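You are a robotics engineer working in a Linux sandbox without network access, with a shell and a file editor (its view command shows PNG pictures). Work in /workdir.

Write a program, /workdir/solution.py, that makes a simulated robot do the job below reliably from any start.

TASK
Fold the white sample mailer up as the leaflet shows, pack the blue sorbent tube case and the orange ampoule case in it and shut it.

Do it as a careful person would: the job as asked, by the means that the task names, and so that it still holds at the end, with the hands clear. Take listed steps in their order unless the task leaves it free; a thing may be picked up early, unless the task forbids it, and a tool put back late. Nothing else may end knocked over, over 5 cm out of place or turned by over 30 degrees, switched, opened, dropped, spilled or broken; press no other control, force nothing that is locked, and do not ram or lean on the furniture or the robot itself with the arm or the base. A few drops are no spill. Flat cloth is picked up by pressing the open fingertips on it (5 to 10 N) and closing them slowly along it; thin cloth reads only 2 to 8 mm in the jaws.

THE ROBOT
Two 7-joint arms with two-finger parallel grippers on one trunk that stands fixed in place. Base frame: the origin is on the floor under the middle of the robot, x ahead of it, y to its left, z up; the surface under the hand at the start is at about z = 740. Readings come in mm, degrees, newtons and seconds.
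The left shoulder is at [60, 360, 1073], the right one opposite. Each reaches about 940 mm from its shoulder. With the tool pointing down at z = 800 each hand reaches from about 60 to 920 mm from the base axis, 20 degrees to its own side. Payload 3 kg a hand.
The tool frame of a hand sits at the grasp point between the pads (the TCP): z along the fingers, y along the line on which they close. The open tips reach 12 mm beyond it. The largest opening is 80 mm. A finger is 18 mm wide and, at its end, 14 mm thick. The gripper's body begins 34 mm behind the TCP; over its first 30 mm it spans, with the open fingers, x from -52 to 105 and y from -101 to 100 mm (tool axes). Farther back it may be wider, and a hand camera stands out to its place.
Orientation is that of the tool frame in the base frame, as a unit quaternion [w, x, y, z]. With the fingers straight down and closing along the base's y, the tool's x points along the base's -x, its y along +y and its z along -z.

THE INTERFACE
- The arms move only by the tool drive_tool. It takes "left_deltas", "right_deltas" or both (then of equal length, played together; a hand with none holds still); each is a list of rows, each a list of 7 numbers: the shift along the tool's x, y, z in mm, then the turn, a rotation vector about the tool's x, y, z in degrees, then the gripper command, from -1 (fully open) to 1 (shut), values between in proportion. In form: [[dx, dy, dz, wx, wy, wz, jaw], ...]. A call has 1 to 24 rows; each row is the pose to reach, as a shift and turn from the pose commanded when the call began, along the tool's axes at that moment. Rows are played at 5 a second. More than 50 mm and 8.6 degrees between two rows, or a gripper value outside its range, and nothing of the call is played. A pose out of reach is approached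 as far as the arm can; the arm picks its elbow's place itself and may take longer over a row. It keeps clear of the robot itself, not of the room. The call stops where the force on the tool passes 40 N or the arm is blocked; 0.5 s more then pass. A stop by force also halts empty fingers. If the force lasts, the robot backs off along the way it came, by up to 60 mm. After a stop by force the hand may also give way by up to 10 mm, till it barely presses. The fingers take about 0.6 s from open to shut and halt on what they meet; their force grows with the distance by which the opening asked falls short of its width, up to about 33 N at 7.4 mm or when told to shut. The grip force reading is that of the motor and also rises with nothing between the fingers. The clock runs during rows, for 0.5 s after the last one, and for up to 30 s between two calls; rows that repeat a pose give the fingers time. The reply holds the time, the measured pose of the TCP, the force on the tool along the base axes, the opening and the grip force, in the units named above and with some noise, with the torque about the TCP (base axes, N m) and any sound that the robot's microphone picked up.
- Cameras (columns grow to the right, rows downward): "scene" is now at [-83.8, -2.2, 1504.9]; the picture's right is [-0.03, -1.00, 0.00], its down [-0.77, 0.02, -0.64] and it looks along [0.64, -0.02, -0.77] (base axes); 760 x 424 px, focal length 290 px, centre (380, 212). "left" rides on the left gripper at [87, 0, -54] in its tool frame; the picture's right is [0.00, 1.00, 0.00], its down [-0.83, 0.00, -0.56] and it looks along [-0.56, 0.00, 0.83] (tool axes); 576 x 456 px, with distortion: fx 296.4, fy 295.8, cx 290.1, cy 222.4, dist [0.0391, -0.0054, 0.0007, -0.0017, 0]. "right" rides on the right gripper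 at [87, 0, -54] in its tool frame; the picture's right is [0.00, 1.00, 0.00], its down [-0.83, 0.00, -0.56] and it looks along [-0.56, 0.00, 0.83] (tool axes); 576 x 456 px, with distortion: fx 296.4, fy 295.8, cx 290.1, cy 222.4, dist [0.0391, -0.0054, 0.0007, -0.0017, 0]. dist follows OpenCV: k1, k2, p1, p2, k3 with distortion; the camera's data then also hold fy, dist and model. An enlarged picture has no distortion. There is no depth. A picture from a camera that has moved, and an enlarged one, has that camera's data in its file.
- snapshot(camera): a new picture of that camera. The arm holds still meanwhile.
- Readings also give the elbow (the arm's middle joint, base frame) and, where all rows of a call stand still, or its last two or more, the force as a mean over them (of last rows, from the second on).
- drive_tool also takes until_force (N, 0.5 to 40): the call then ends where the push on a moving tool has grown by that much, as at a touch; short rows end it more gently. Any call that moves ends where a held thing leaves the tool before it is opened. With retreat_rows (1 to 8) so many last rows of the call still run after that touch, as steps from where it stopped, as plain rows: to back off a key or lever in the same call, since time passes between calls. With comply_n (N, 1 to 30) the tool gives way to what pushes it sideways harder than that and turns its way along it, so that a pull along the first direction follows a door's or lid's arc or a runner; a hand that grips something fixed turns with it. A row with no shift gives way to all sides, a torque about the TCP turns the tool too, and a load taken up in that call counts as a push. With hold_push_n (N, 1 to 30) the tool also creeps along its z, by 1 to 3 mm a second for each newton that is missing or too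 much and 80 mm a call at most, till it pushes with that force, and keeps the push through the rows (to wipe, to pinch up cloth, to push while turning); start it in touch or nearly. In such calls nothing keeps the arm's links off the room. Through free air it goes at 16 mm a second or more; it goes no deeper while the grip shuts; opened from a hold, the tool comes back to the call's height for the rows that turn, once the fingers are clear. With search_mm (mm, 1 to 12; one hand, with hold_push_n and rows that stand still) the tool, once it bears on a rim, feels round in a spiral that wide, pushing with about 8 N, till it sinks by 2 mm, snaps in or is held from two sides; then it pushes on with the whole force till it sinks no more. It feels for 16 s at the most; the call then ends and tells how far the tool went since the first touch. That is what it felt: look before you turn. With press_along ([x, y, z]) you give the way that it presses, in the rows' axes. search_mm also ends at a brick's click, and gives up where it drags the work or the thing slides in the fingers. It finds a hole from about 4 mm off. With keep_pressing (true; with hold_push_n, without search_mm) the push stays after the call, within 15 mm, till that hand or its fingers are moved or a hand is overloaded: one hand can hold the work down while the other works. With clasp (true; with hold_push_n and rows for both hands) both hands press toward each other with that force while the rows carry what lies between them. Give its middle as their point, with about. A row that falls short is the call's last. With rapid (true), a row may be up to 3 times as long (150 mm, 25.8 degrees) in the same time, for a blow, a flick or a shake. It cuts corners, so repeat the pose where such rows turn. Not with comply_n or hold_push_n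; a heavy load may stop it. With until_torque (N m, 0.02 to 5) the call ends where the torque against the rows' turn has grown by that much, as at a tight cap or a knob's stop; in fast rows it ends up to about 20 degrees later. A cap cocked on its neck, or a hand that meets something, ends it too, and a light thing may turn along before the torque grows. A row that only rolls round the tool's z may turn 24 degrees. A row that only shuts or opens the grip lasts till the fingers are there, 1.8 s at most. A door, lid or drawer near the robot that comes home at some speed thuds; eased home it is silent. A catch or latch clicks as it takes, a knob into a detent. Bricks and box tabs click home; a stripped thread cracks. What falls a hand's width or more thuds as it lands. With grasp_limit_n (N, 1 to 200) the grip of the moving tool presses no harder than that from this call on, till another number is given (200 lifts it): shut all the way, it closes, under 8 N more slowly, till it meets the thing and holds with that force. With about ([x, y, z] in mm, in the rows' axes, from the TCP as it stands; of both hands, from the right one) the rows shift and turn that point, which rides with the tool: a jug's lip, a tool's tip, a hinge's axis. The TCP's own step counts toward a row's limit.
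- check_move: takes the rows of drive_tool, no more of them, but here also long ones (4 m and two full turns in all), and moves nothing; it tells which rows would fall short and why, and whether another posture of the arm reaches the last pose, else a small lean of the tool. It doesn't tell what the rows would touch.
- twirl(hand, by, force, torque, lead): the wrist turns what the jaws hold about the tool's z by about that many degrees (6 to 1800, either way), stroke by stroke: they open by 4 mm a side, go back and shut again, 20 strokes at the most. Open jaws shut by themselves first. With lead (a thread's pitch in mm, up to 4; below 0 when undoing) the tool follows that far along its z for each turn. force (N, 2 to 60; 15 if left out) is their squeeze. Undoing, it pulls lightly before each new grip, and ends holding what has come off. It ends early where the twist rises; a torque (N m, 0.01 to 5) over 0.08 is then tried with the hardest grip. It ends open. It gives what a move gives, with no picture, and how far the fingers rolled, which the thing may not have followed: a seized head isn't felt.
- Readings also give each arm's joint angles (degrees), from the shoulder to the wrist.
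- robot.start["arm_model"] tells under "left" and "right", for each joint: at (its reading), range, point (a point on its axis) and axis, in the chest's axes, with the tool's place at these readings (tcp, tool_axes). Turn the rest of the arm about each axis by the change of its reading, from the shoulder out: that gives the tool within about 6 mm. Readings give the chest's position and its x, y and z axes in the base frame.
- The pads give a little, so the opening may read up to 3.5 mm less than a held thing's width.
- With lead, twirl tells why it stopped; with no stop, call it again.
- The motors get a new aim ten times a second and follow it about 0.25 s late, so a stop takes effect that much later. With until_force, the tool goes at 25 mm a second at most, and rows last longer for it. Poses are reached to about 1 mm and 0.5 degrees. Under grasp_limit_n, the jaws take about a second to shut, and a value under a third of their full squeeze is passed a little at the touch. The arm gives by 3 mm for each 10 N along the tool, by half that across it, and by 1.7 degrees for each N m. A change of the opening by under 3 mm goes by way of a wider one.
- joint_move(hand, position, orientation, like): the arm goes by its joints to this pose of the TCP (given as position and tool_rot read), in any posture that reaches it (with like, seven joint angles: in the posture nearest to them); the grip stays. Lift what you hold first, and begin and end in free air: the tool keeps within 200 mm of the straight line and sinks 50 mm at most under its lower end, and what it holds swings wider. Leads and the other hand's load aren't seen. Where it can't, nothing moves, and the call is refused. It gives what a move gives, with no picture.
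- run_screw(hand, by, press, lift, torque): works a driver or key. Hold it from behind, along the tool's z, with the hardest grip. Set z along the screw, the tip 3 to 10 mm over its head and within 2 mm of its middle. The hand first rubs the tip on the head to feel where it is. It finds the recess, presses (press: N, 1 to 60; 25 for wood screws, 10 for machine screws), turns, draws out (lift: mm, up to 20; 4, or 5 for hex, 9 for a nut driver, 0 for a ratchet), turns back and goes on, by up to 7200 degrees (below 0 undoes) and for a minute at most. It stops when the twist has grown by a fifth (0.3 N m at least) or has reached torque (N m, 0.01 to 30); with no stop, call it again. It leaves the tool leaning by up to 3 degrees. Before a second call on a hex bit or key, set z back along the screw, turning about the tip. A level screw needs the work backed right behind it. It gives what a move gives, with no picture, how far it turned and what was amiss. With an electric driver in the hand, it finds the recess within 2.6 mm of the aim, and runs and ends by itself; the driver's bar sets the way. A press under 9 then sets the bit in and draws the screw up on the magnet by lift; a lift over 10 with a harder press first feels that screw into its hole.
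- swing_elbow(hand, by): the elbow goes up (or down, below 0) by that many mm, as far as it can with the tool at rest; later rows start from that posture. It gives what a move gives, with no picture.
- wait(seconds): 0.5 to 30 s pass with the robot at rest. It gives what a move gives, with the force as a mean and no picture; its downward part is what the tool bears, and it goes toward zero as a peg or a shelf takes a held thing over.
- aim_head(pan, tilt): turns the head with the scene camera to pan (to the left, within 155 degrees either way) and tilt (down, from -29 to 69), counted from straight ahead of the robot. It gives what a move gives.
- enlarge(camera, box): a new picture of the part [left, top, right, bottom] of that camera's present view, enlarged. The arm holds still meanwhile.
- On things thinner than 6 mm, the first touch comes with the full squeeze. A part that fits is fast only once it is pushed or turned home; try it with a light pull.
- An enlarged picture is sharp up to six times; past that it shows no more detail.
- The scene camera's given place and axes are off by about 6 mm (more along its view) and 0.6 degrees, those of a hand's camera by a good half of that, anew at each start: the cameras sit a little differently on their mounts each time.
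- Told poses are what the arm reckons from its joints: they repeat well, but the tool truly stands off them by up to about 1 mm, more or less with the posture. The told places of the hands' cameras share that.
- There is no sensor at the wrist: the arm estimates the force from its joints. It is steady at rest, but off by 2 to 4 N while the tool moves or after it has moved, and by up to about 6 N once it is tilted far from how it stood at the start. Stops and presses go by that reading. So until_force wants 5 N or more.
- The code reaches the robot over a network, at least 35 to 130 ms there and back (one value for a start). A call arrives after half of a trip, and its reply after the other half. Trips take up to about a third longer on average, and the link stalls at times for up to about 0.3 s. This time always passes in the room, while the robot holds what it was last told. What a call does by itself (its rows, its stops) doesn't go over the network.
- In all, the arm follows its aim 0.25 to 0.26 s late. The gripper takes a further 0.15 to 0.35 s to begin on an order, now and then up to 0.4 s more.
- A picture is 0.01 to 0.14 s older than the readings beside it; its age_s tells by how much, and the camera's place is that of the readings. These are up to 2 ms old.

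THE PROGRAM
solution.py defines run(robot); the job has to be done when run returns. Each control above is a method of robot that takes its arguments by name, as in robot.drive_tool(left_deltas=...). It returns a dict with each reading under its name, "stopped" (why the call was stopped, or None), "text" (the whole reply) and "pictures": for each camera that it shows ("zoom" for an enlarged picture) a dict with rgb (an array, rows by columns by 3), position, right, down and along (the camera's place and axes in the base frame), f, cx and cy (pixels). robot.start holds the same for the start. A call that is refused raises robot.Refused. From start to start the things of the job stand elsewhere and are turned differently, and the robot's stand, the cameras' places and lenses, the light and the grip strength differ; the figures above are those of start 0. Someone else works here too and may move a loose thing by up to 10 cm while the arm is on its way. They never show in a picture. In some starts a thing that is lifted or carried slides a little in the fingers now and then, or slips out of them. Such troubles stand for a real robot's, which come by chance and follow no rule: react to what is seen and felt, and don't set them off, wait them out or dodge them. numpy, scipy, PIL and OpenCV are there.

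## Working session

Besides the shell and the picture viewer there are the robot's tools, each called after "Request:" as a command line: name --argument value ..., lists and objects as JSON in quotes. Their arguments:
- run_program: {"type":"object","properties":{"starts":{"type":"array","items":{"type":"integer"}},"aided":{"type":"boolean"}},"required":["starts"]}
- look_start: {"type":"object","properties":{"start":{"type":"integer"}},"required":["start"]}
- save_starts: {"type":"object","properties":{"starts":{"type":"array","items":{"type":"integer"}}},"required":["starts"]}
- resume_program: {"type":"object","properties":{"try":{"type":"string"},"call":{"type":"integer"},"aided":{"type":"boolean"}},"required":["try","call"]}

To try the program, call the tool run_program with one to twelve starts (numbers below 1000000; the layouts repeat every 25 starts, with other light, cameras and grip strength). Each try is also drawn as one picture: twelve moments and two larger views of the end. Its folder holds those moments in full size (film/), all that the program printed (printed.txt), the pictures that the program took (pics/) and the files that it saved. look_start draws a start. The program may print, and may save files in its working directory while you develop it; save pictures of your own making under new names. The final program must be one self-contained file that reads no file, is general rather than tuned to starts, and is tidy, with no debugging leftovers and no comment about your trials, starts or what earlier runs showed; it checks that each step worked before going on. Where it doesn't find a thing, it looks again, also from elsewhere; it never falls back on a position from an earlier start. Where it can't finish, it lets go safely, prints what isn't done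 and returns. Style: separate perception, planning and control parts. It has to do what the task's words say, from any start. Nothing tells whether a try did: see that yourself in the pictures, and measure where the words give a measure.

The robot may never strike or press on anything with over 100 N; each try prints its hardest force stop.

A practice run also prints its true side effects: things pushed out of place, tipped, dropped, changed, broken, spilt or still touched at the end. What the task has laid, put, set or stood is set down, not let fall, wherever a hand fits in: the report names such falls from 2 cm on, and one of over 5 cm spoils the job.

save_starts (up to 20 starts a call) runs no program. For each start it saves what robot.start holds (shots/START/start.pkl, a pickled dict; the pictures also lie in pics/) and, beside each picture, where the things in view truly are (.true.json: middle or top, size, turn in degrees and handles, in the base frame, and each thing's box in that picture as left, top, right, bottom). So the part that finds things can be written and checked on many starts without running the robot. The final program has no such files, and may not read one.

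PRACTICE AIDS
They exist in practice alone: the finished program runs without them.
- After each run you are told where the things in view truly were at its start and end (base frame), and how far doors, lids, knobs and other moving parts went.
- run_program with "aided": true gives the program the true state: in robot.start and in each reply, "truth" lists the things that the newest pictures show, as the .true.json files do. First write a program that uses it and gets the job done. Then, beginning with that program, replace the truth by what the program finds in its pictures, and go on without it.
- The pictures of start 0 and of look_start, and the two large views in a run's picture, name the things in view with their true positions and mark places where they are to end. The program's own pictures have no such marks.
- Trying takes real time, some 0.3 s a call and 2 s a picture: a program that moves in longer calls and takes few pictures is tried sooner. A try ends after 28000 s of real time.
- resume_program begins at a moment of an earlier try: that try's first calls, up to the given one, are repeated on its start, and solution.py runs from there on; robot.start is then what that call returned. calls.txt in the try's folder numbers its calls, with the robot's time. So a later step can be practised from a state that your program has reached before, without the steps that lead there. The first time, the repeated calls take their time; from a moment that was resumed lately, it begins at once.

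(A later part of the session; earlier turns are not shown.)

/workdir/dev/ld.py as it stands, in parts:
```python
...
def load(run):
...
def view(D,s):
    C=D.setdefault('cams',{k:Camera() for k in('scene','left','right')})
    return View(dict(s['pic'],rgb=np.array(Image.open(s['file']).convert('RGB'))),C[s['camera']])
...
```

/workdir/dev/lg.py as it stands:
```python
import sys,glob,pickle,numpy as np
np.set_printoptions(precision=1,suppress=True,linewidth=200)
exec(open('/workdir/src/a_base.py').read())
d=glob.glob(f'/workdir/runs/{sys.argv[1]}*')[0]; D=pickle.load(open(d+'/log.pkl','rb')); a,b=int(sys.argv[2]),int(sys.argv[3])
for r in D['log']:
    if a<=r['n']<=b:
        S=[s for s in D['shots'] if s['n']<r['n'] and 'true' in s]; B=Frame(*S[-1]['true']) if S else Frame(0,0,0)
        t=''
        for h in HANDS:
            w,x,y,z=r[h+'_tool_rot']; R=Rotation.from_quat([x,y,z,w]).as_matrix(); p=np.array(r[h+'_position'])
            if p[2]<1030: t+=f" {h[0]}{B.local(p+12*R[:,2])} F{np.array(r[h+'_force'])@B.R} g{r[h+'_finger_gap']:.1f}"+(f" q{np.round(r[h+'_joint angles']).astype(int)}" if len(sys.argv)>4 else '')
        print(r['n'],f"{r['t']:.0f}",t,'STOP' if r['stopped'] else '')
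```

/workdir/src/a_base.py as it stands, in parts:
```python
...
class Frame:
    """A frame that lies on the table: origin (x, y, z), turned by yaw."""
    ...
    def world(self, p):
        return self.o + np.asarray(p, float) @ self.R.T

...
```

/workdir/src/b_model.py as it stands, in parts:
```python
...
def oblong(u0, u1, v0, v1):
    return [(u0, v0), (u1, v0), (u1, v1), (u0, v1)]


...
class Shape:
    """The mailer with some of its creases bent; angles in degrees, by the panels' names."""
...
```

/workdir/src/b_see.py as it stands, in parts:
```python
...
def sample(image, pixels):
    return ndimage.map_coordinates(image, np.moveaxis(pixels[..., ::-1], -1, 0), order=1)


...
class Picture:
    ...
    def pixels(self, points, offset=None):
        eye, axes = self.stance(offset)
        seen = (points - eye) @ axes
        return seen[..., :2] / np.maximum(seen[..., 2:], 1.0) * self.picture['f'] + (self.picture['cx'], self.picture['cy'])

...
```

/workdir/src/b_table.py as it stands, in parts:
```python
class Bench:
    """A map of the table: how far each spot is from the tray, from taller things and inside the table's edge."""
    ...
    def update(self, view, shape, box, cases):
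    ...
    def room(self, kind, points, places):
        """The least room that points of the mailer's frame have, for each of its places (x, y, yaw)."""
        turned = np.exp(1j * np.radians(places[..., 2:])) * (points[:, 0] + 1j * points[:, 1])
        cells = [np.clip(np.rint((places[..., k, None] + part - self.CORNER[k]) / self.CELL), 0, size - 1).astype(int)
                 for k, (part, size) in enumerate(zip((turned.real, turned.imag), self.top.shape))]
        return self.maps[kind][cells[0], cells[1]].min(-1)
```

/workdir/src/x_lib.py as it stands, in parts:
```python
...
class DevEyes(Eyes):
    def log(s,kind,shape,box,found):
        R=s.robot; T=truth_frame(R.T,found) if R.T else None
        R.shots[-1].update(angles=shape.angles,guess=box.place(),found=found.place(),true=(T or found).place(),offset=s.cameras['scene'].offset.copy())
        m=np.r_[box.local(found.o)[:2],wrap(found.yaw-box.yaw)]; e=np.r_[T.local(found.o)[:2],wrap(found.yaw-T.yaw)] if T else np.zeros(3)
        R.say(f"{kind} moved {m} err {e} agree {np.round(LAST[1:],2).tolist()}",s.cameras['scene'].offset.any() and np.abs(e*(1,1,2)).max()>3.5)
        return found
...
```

View /workdir/v.png

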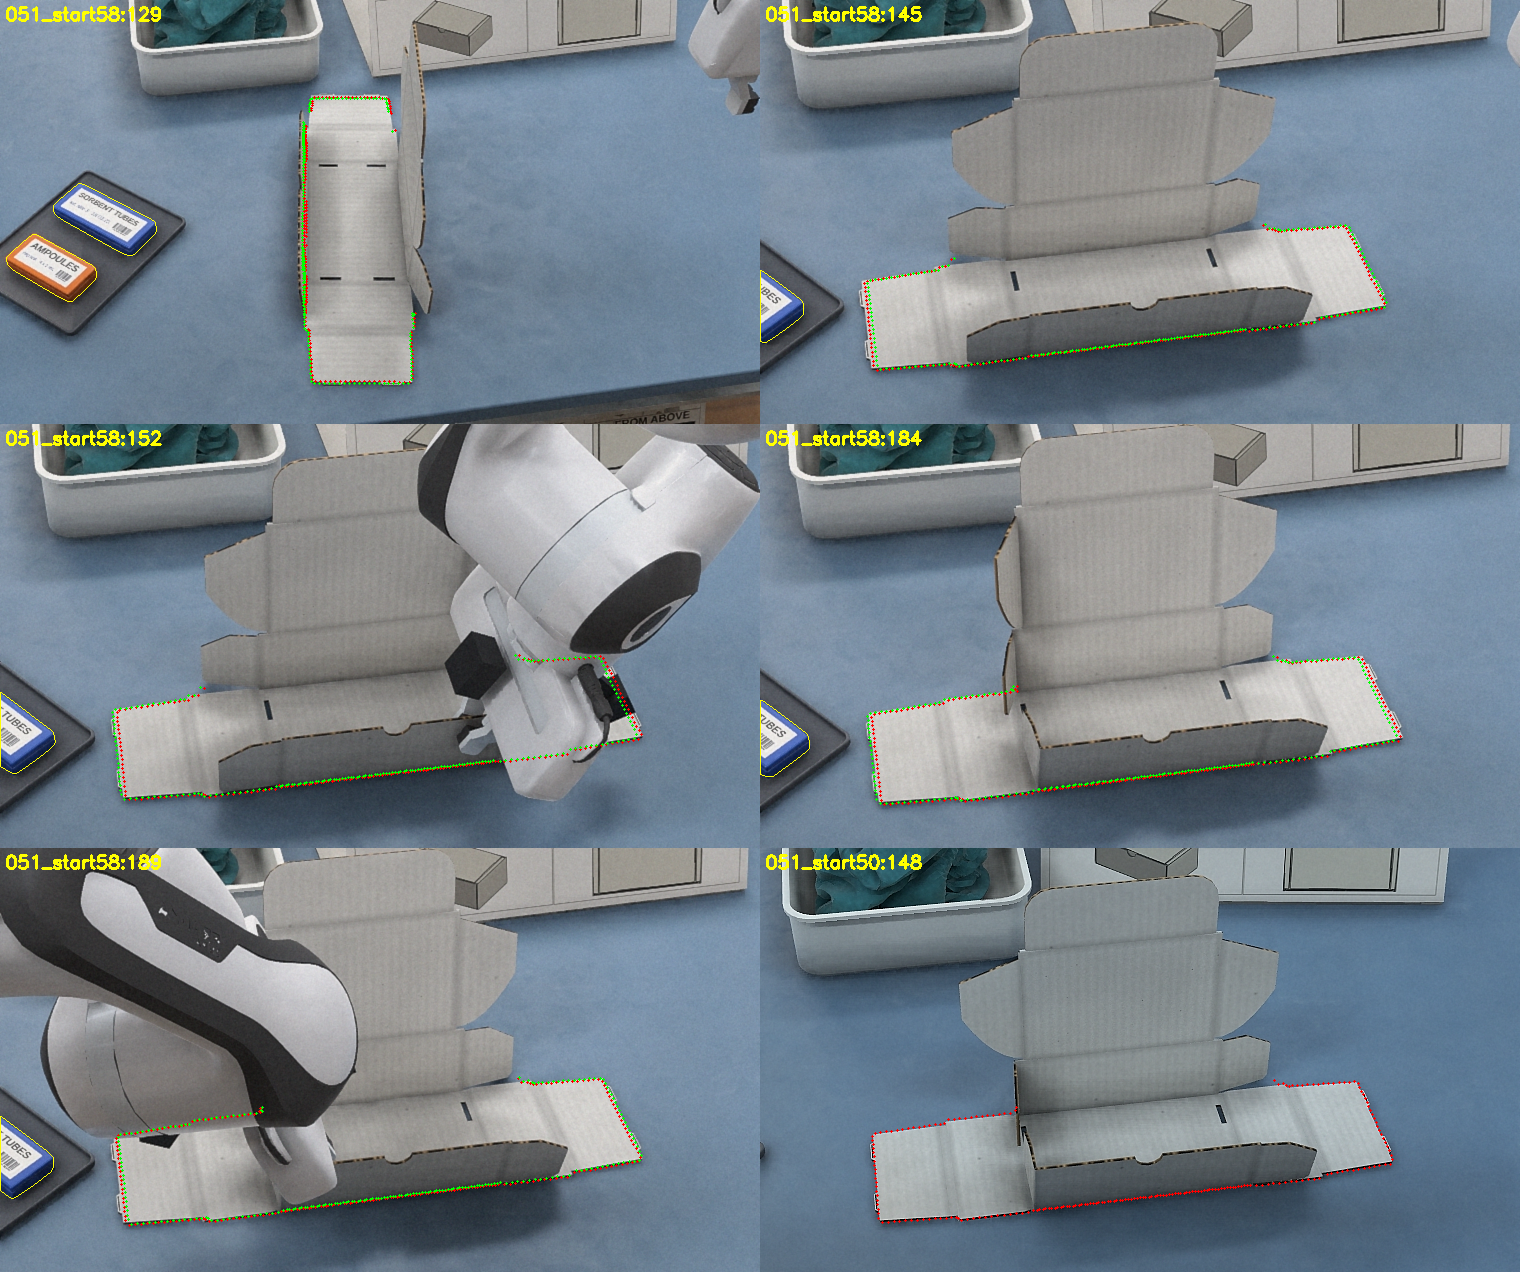

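```bash
cd /workdir && cat dev/bm.py | head -30; python3 dev/lg.py 051_start58 50 58 q; python3 dev/lg.py 051_start53 63 76 q;  python3 dev/lg.py 051_start55 60 73 q; python3 - <<'E'
import glob,pickle,numpy as np
D=pickle.load(open(glob.glob('/workdir/runs/051_start58*')[0]+'/log.pkl','rb'))
print([r['text'] for r in D['log'] if r['n']==57][0][:900])
E
```

```text
exec(open('/workdir/dev/ld.py').read())
ims=[]
for st in sys.argv[2:]:
    D=load(f'{sys.argv[1]}_start{st}'); s=D['shots'][6]; v=view(D,s); T=s['truth']; F=lambda t:Frame(*t['centre'][:2],t['yaw'])
    box=F(T['white sample mailer']); cases=[F(t) for k,t in T.items() if k.startswith(('blue','orange'))]
    b=Bench(); b.update(v,Shape(),box,cases); px=v.pixels(b.spots); im=np.stack([v.sample(v.rgb[...,k],px) for k in range(3)],-1)
    o=im.copy(); o[b.maps['tray']<0]=(0,255,0); o[b.maps['tall']<0]=(255,0,0); o[np.abs(b.maps['edge']+15)<6]=(255,255,0)
    ims.append(cv2.resize(np.uint8(np.hstack([im[::-1,::-1],o[::-1,::-1]])),None,fx=1.5,fy=1.5,interpolation=cv2.INTER_NEAREST))
Image.fromarray(np.vstack(ims)).save('/workdir/v.png')
50 100  r[ 1.  -0.3 14.6] F[ 0.3  1.7 -0.7] g80.0 q[  2  37  15 121  32  18 -97] 
51 102  r[ 0.8 -0.1  6. ] F[ 6.5  3.6 20.5] g79.8 q[  2  38  15 120  32  18 -97] 
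53 108  l[   4.  -134.1   10.7] F[ 0.2 -0.1 -0.2] g40.0 q[ 26  53  10  85 -12  43 -54] r[ 0.7 -0.2  6. ] F[ 5.7  2.9 20. ] g79.8 q[  2  38  15 120  32  18 -97] 
54 109  l[   3.6 -133.8    1.2] F[-0.2 -0.   3.4] g40.0 q[ 27  54  10  84 -12  42 -54] r[ 0.6 -0.2  6. ] F[ 6.1  3.2 20.1] g79.8 q[  2  38  15 120  32  18 -97] 
55 111  l[   3.7 -124.1    1.2] F[ 2.8 -5.   5. ] g39.8 q[ 22  56  16  83 -20  44 -50] r[ 0.6 -0.2  6. ] F[ 5.2  2.8 19.4] g79.8 q[  2  38  15 120  32  18 -97] 
56 112  l[   3.5 -123.8    1.2] F[ 3.3 -6.9  4.5] g40.0 q[ 21  57  18  82 -22  45 -48] r[ 0.5 -0.2  6. ] F[ 5.   3.  19.4] g79.8 q[  2  38  15 120  32  18 -97] 
57 113  l[   3.8 -123.2    2.5] F[ 3.1 -0.6  0.4] g39.5 q[ 13  61  30  79 -34  51 -44] r[0.  0.6 6.3] F[-0.1  1.9  2.8] g79.8 q[  2  38  15 120  32  18 -97] STOP
58 115  l[   3.8 -123.2    2.6] F[4.1 0.4 0.6] g39.8 q[ 13  61  30  79 -33  51 -44] r[0.  0.6 6.2] F[1.  2.1 3.7] g79.8 q[  2  38  15 120  32  18 -97] 
64 131  l[-0.  -0.8 14.5] F[-0.3 -1.3  1. ] g80.0 q[ 26  63  24  74 -12  39 -55] 
65 134  l[-0.5 -0.4  5.3] F[ 6.2 -5.2 16.7] g80.0 q[ 26  64  24  73 -12  39 -55] 
67 138  l[-0.3 -0.8  5.3] F[ 4.4 -1.8 16. ] g80.0 q[ 26  64  24  73 -12  39 -55] r[ -0.4 288.3  11.7] F[ 0.4 -0.4 -0.4] g39.7 q[-22  29   8 134 -13  18  94] 
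68 139  l[-0.3 -0.8  5.3] F[ 4.1 -2.3 15.6] g80.0 q[ 26  64  24  73 -12  39 -55] r[ -0.6 288.2   0.3] F[0.9 0.3 0.9] g39.8 q[-22  30   8 134 -13  17  94] 
69 141  l[-0.3 -0.8  5.3] F[ 4.2 -2.4 15.6] g80.0 q[ 26  64  24  73 -12  39 -55] r[ -0.5 280.3   0.7] F[-0.5  6.5 -0.3] g39.7 q[-21  30   7 134 -13  17  95] 
70 142  l[-0.4 -0.8  5.3] F[ 3.9 -2.4 15.6] g80.0 q[ 26  64  24  73 -12  39 -55] r[ -0.6 280.3   5.2] F[-0.9  4.4  0.6] g39.8 q[-18  29   4 137 -15   8  97] 
71 143  l[-0.4 -0.9  5.3] F[ 4.1 -3.2 15.5] g80.0 q[ 26  64  24  73 -12  39 -55] r[ -0.3 279.    5.1] F[-1.1  6.9  0. ] g39.7 q[-18  29   4 138 -13   7  99] 
72 144  l[-0.7 -1.3  5.3] F[ 3.5 -3.5 15.6] g80.0 q[ 26  64  24  73 -12  39 -55] r[  0.3 279.8   4.6] F[2.1 7.6 0.1] g39.8 q[-18  29   4 138 -12   7 100] 
73 146  l[-0.8 -0.2  5.9] F[-0.2 -0.   0.2] g80.0 q[ 26  64  24  73 -12  39 -55] r[ -0.3 280.    3.1] F[-0.8 -0.2  1.5] g39.7 q[-24  30  10 136  -9  12  96] STOP
74 147  l[-1.3 -0.6  5.5] F[-0.4  0.1  1.2] g80.0 q[ 26  64  24  73 -12  39 -55] r[ -0.4 279.2   3.2] F[-0.7 -0.   0.9] g39.7 q[-24  30  10 136  -9  12  96] 
75 149  l[-0.8 -8.9 34.1] F[-0.2 -1.1  0.1] g80.0 q[ 24  60  24  76 -12  40 -55] r[ -0.4 279.2   3.1] F[0.3 0.2 0.2] g39.7 q[-24  30  10 136  -9  12  96] 
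76 150  l[-0.9 -8.8 34. ] F[ 0.  -1.2  0. ] g80.0 q[ 24  60  24  76 -12  40 -55] r[ -0.4 279.3   3.1] F[ 0.6  0.1 -0.2] g39.7 q[-24  30  10 136  -9  12  96] 
62 130  l[ 0.4 -1.7 62.3] F[0.3 0.7 1.6] g80.0 q[ 25  60  24  72 -11  44 -56] 
64 132  l[ 0.8 -1.2 14.7] F[-0.2  0.7  1.7] g80.0 q[ 26  65  23  69 -12  42 -56] 
65 135  l[-0.4 -1.1  5.5] F[ 3.7 -1.8 19.4] g80.0 q[ 26  67  23  67 -12  42 -56] 
67 140  l[ 0.5 -1.3  5.5] F[ 4.9 -2.3 20.7] g80.0 q[ 26  67  23  67 -12  42 -56] r[ -0.2 288.   12.7] F[-0.2  0.7  0. ] g39.8 q[-15  30   3 130  -4  20  88] 
68 141  l[ 0.4 -1.3  5.5] F[ 4.2 -2.1 19.1] g80.0 q[ 26  67  23  67 -12  42 -56] r[  0.1 288.2   0.3] F[-1.4 -0.3  1.3] g39.8 q[-14  32   2 130  -4  18  88] 
69 142  l[ 0.4 -1.3  5.5] F[ 4.  -2.7 19.1] g80.0 q[ 26  67  23  67 -12  42 -56] r[ -0.3 280.7   0.5] F[-1.4  6.  -1.1] g40.0 q[-13  32   2 130  -4  18  89] 
70 144  l[ 0.4 -1.3  5.5] F[ 3.7 -2.4 19.4] g80.0 q[ 26  67  23  67 -12  42 -56] r[ -0.4 280.4   4.8] F[-1.5  7.4 -0.9] g40.0 q[-13  31   1 134  -4  10  89] 
71 145  l[ 0.5 -1.6  5.8] F[-2.3  0.   2.4] g79.9 q[ 26  67  23  67 -12  42 -56] r[  0.1 278.8   4.2] F[-1.2  0.3 -0.5] g39.8 q[-12  31   1 134  -3   9  91] STOP
72 147  l[ 0.4 -1.6  5.8] F[-2.1  0.4  2.7] g80.0 q[ 26  67  23  67 -12  42 -56] r[  0.1 279.2   4.2] F[-1.4  0.3 -0.5] g39.8 q[-12  31   1 134  -3   9  91] 
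73 148  l[ 0.5 -9.2 34.3] F[-1.7  0.9  0.3] g80.0 q[ 25  62  24  71 -12  42 -56] r[ -0.1 279.2   4.2] F[-1.1  0.3 -1.1] g39.8 q[-12  31   1 134  -3   9  91] 
t: 113.4
left_position: [637.8, -57.1, 754.5]
left_tool_rot: [-0.018, 0.744, 0.668, -0.011]
left_force: [-3.0, 1.1, 0.4]
left_ft_torque: [-0.06, -0.26, 0.02]
left_finger_gap: 39.5
left_grip_force: 0.0
left_joint angles: [12.9, 61.1, 30.1, 79.1, -33.5, 51.3, -44.0]
left_elbow: [354.2, 250.2, 1163.1]
right_position: [619.3, -183.6, 757.6]
right_tool_rot: [0.131, -0.637, 0.752, 0.111]
right_force: [-0.2, -1.9, 2.8]
right_ft_torque: [0.0, -0.04, 0.11]
right_finger_gap: 79.8
right_grip_force: 0.1
right_joint angles: [1.8, 37.9, 14.9, 120.2, 31.8, 17.6, -97.4]
right_elbow: [316.0, -330.9, 1274.0]
left joints allow a turn about the tool's z of: [170.0, -60.0]
chest position: [-0.1, 0.0, 1073.2]
chest axes: [[1.0, 0.0, 0.0001], [0.0, 1.0, -0.0001], [-0.0001, 0.0001, 1.0]]
head pan, tilt: [-7.9, 48.1]
stops so far: 1, the hardest at 40 N
stopped in row 4 (right hand): the force on the tool passed
```

```bash
cd /workdir && cat > dev/bm.py <<'E'
# bm.py RUN_startN:n ... bench maps
exec(open('/workdir/dev/ld.py').read())
ims=[]
for a in sys.argv[1:]:
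    run,n=a.split(':'); D=load(run); view(D,D['shots'][1]); D['cams']['scene'].offset=D['offset']; b=Bench()
    S=D['shots']; first=[s for s in S if s['tag']][1]
    for i,s in enumerate(S):
        if s['tag'] and s['n']<=int(n) and 'angles' in S[i-1] and 'angles' not in s and s['pic']['f']==first['pic']['f']:
            v=view(D,s); T=s['truth']; F=lambda t:Frame(*t['centre'][:2],t['yaw'])
            cases=[F(t) for k,t in first['truth'].items() if k.startswith(('blue','orange'))]
            b.update(v,Shape(S[i-1]['angles']),Frame(*S[i-1]['found']),cases); last=(v,T)
    v,T=last; px=v.pixels(b.spots); im=np.stack([sample(v.rgb[...,k],px) for k in range(3)],-1)
    o=im.copy(); o[b.maps['tray']<0]=(0,255,0); o[b.maps['tall']<0]=(255,0,0); o[np.abs(b.maps['edge']+15)<6]=(255,255,0)
    t=[F(t) for k,t in T.items() if k.startswith('grey')][0]; sz=[t_['size'] for k,t_ in T.items() if k.startswith('grey')][0]
    c=t.world(np.c_[np.array(oblong(-sz[0]/2,sz[0]/2,-sz[1]/2,sz[1]/2)),np.zeros(4)]); print(a,'tray corners',c[:,:2].round().tolist(),'room at corners',[round(float(b.room('tray',q[None],np.zeros(3)))) for q in c])
    ims.append(cv2.resize(np.uint8(np.hstack([im[::-1,::-1],o[::-1,::-1]])),None,fx=1.8,fy=1.8,interpolation=cv2.INTER_NEAREST))
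Image.fromarray(np.vstack(ims)).save('/workdir/v.png')
E
python3 dev/bm.py 051_start58:133 051_start53:133
```

```text
051_start58:133 tray corners [[606.0, 243.0], [505.0, 132.0], [646.0, 5.0], [747.0, 116.0]] room at corners [7, 11, 11, 11]
051_start53:133 tray corners [[700.0, 57.0], [779.0, 184.0], [618.0, 285.0], [539.0, 158.0]] room at corners [15, 10, 11, 10]
```

View /workdir/v.png

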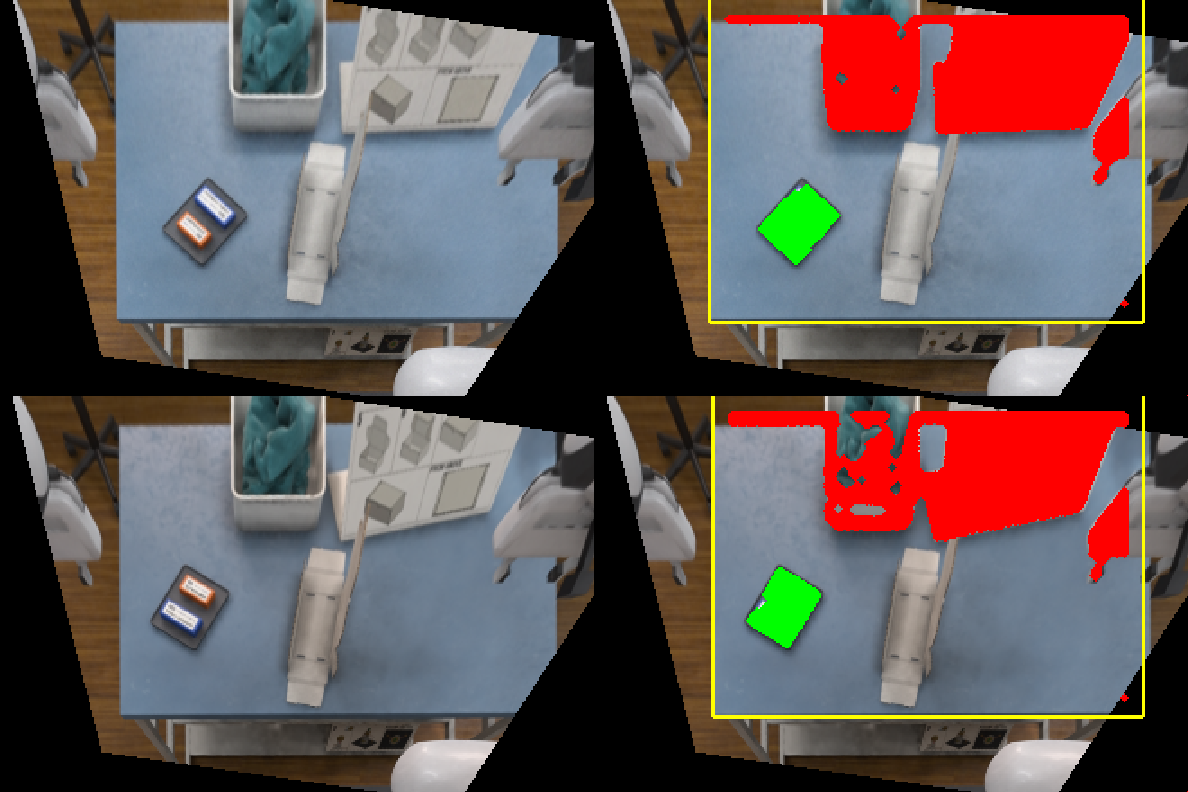

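```bash
cd /workdir && for s in 50 54; do tail -12 runs/051_start$s/notes.txt | cut -c1-150; done; python3 - <<'E'
exec(open('/workdir/dev/ld.py').read())
ims=[]
for run,ks in (('051_start50',[-1]),('051_start54',[-1]),('051_start55',[-1]),('051_start51',[-2])):
    D=load(run)
    for k in ks:
        im=np.array(Image.open(D['shots'][k]['file']).convert('RGB')); P=np.zeros((424,760,3),np.uint8); P[:im.shape[0],:im.shape[1]]=im[:424,:760]; ims.append(P); print(im.shape)
Image.fromarray(np.vstack([np.hstack(ims[i:i+2]) for i in range(0,len(ims),2)])).save('/workdir/v.png')
E
```

```text
[358] t=786 blue case ok  F5 rt=88 rw=97
[359] mailer moved [ 0.2 -1.4 -0. ] err [-0.4 -0.7  0.1] agree [0.82, 0.01]
[363] case orange [648.2 212.9  51.6] err [-2.8  0.2] -0.4
[365] below orange [651.8 223.5  51.2] err [7.8 3.8] -0.8
[372] glance moved [ 0.1  0.  -0. ] err [-0.2 -0.6  0.1] agree [0.69, 0.0]
[379] t=818 orange case ok  F5 rt=88 rw=97
[380] mailer moved [-0.1  0.1  0. ] err [-0.4 -0.5  0.1] agree [0.79, 0.01]
[383] glance moved [-0.   0.3  0.1] err [-0.4 -0.   0.3] agree [0.42, 0.0]
[386] glance moved [ 0.3 -0.2 -0.3] err [-0.1 -0.2  0. ] agree [0.41, 0.0]
[403] mailer moved [ 4.2 -4.  -2.4] err [-0.3 -1.1  0. ] agree [0.59, 0.0]
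[404] change 1.00
[404] t=890 lid ok  F17 rt=87 L=93 rw=97 T=86
[428] t=912 blue case ok  F2 rt=88
[429] mailer moved [ 0.9 -3.6 -1.9] err [-2. -2. -0.] agree [0.35, 0.0]
[433] case orange [695.8 132.6 119.1] err [-6.4 -0.1] 0.1
[435] below orange [698.4 128.  118.7] err [-1.2 -0. ] -0.3
[442] glance moved [-0.8 -0.2  2.5] err [-2.7 -1.9  2.4] agree [0.35, 0.0]
[448] t=938 orange case ok  F2 rt=88
[449] mailer moved [ 0.7 -0.2 -2.4] err [-2.1 -2.3  0. ] agree [0.35, 0.0]
[452] glance moved [0.2 1.4 0.3] err [-1.7 -0.8  0.2] agree [0.3, 0.0]
[455] glance moved [ 0.1  0.1 -0.2] err [-1.7 -0.6  0.1] agree [0.31, 0.01]
[471] mailer moved [ 3.5 -5.1 -2.7] err [-2.7 -1.6  0.3] agree [0.31, 0.0]
[472] change 1.00
[472] t=1006 lid ok  F14 rt=88 L=96 T=83
(424, 760, 3)
(424, 760, 3)
(424, 760, 3)
(424, 760, 3)
```

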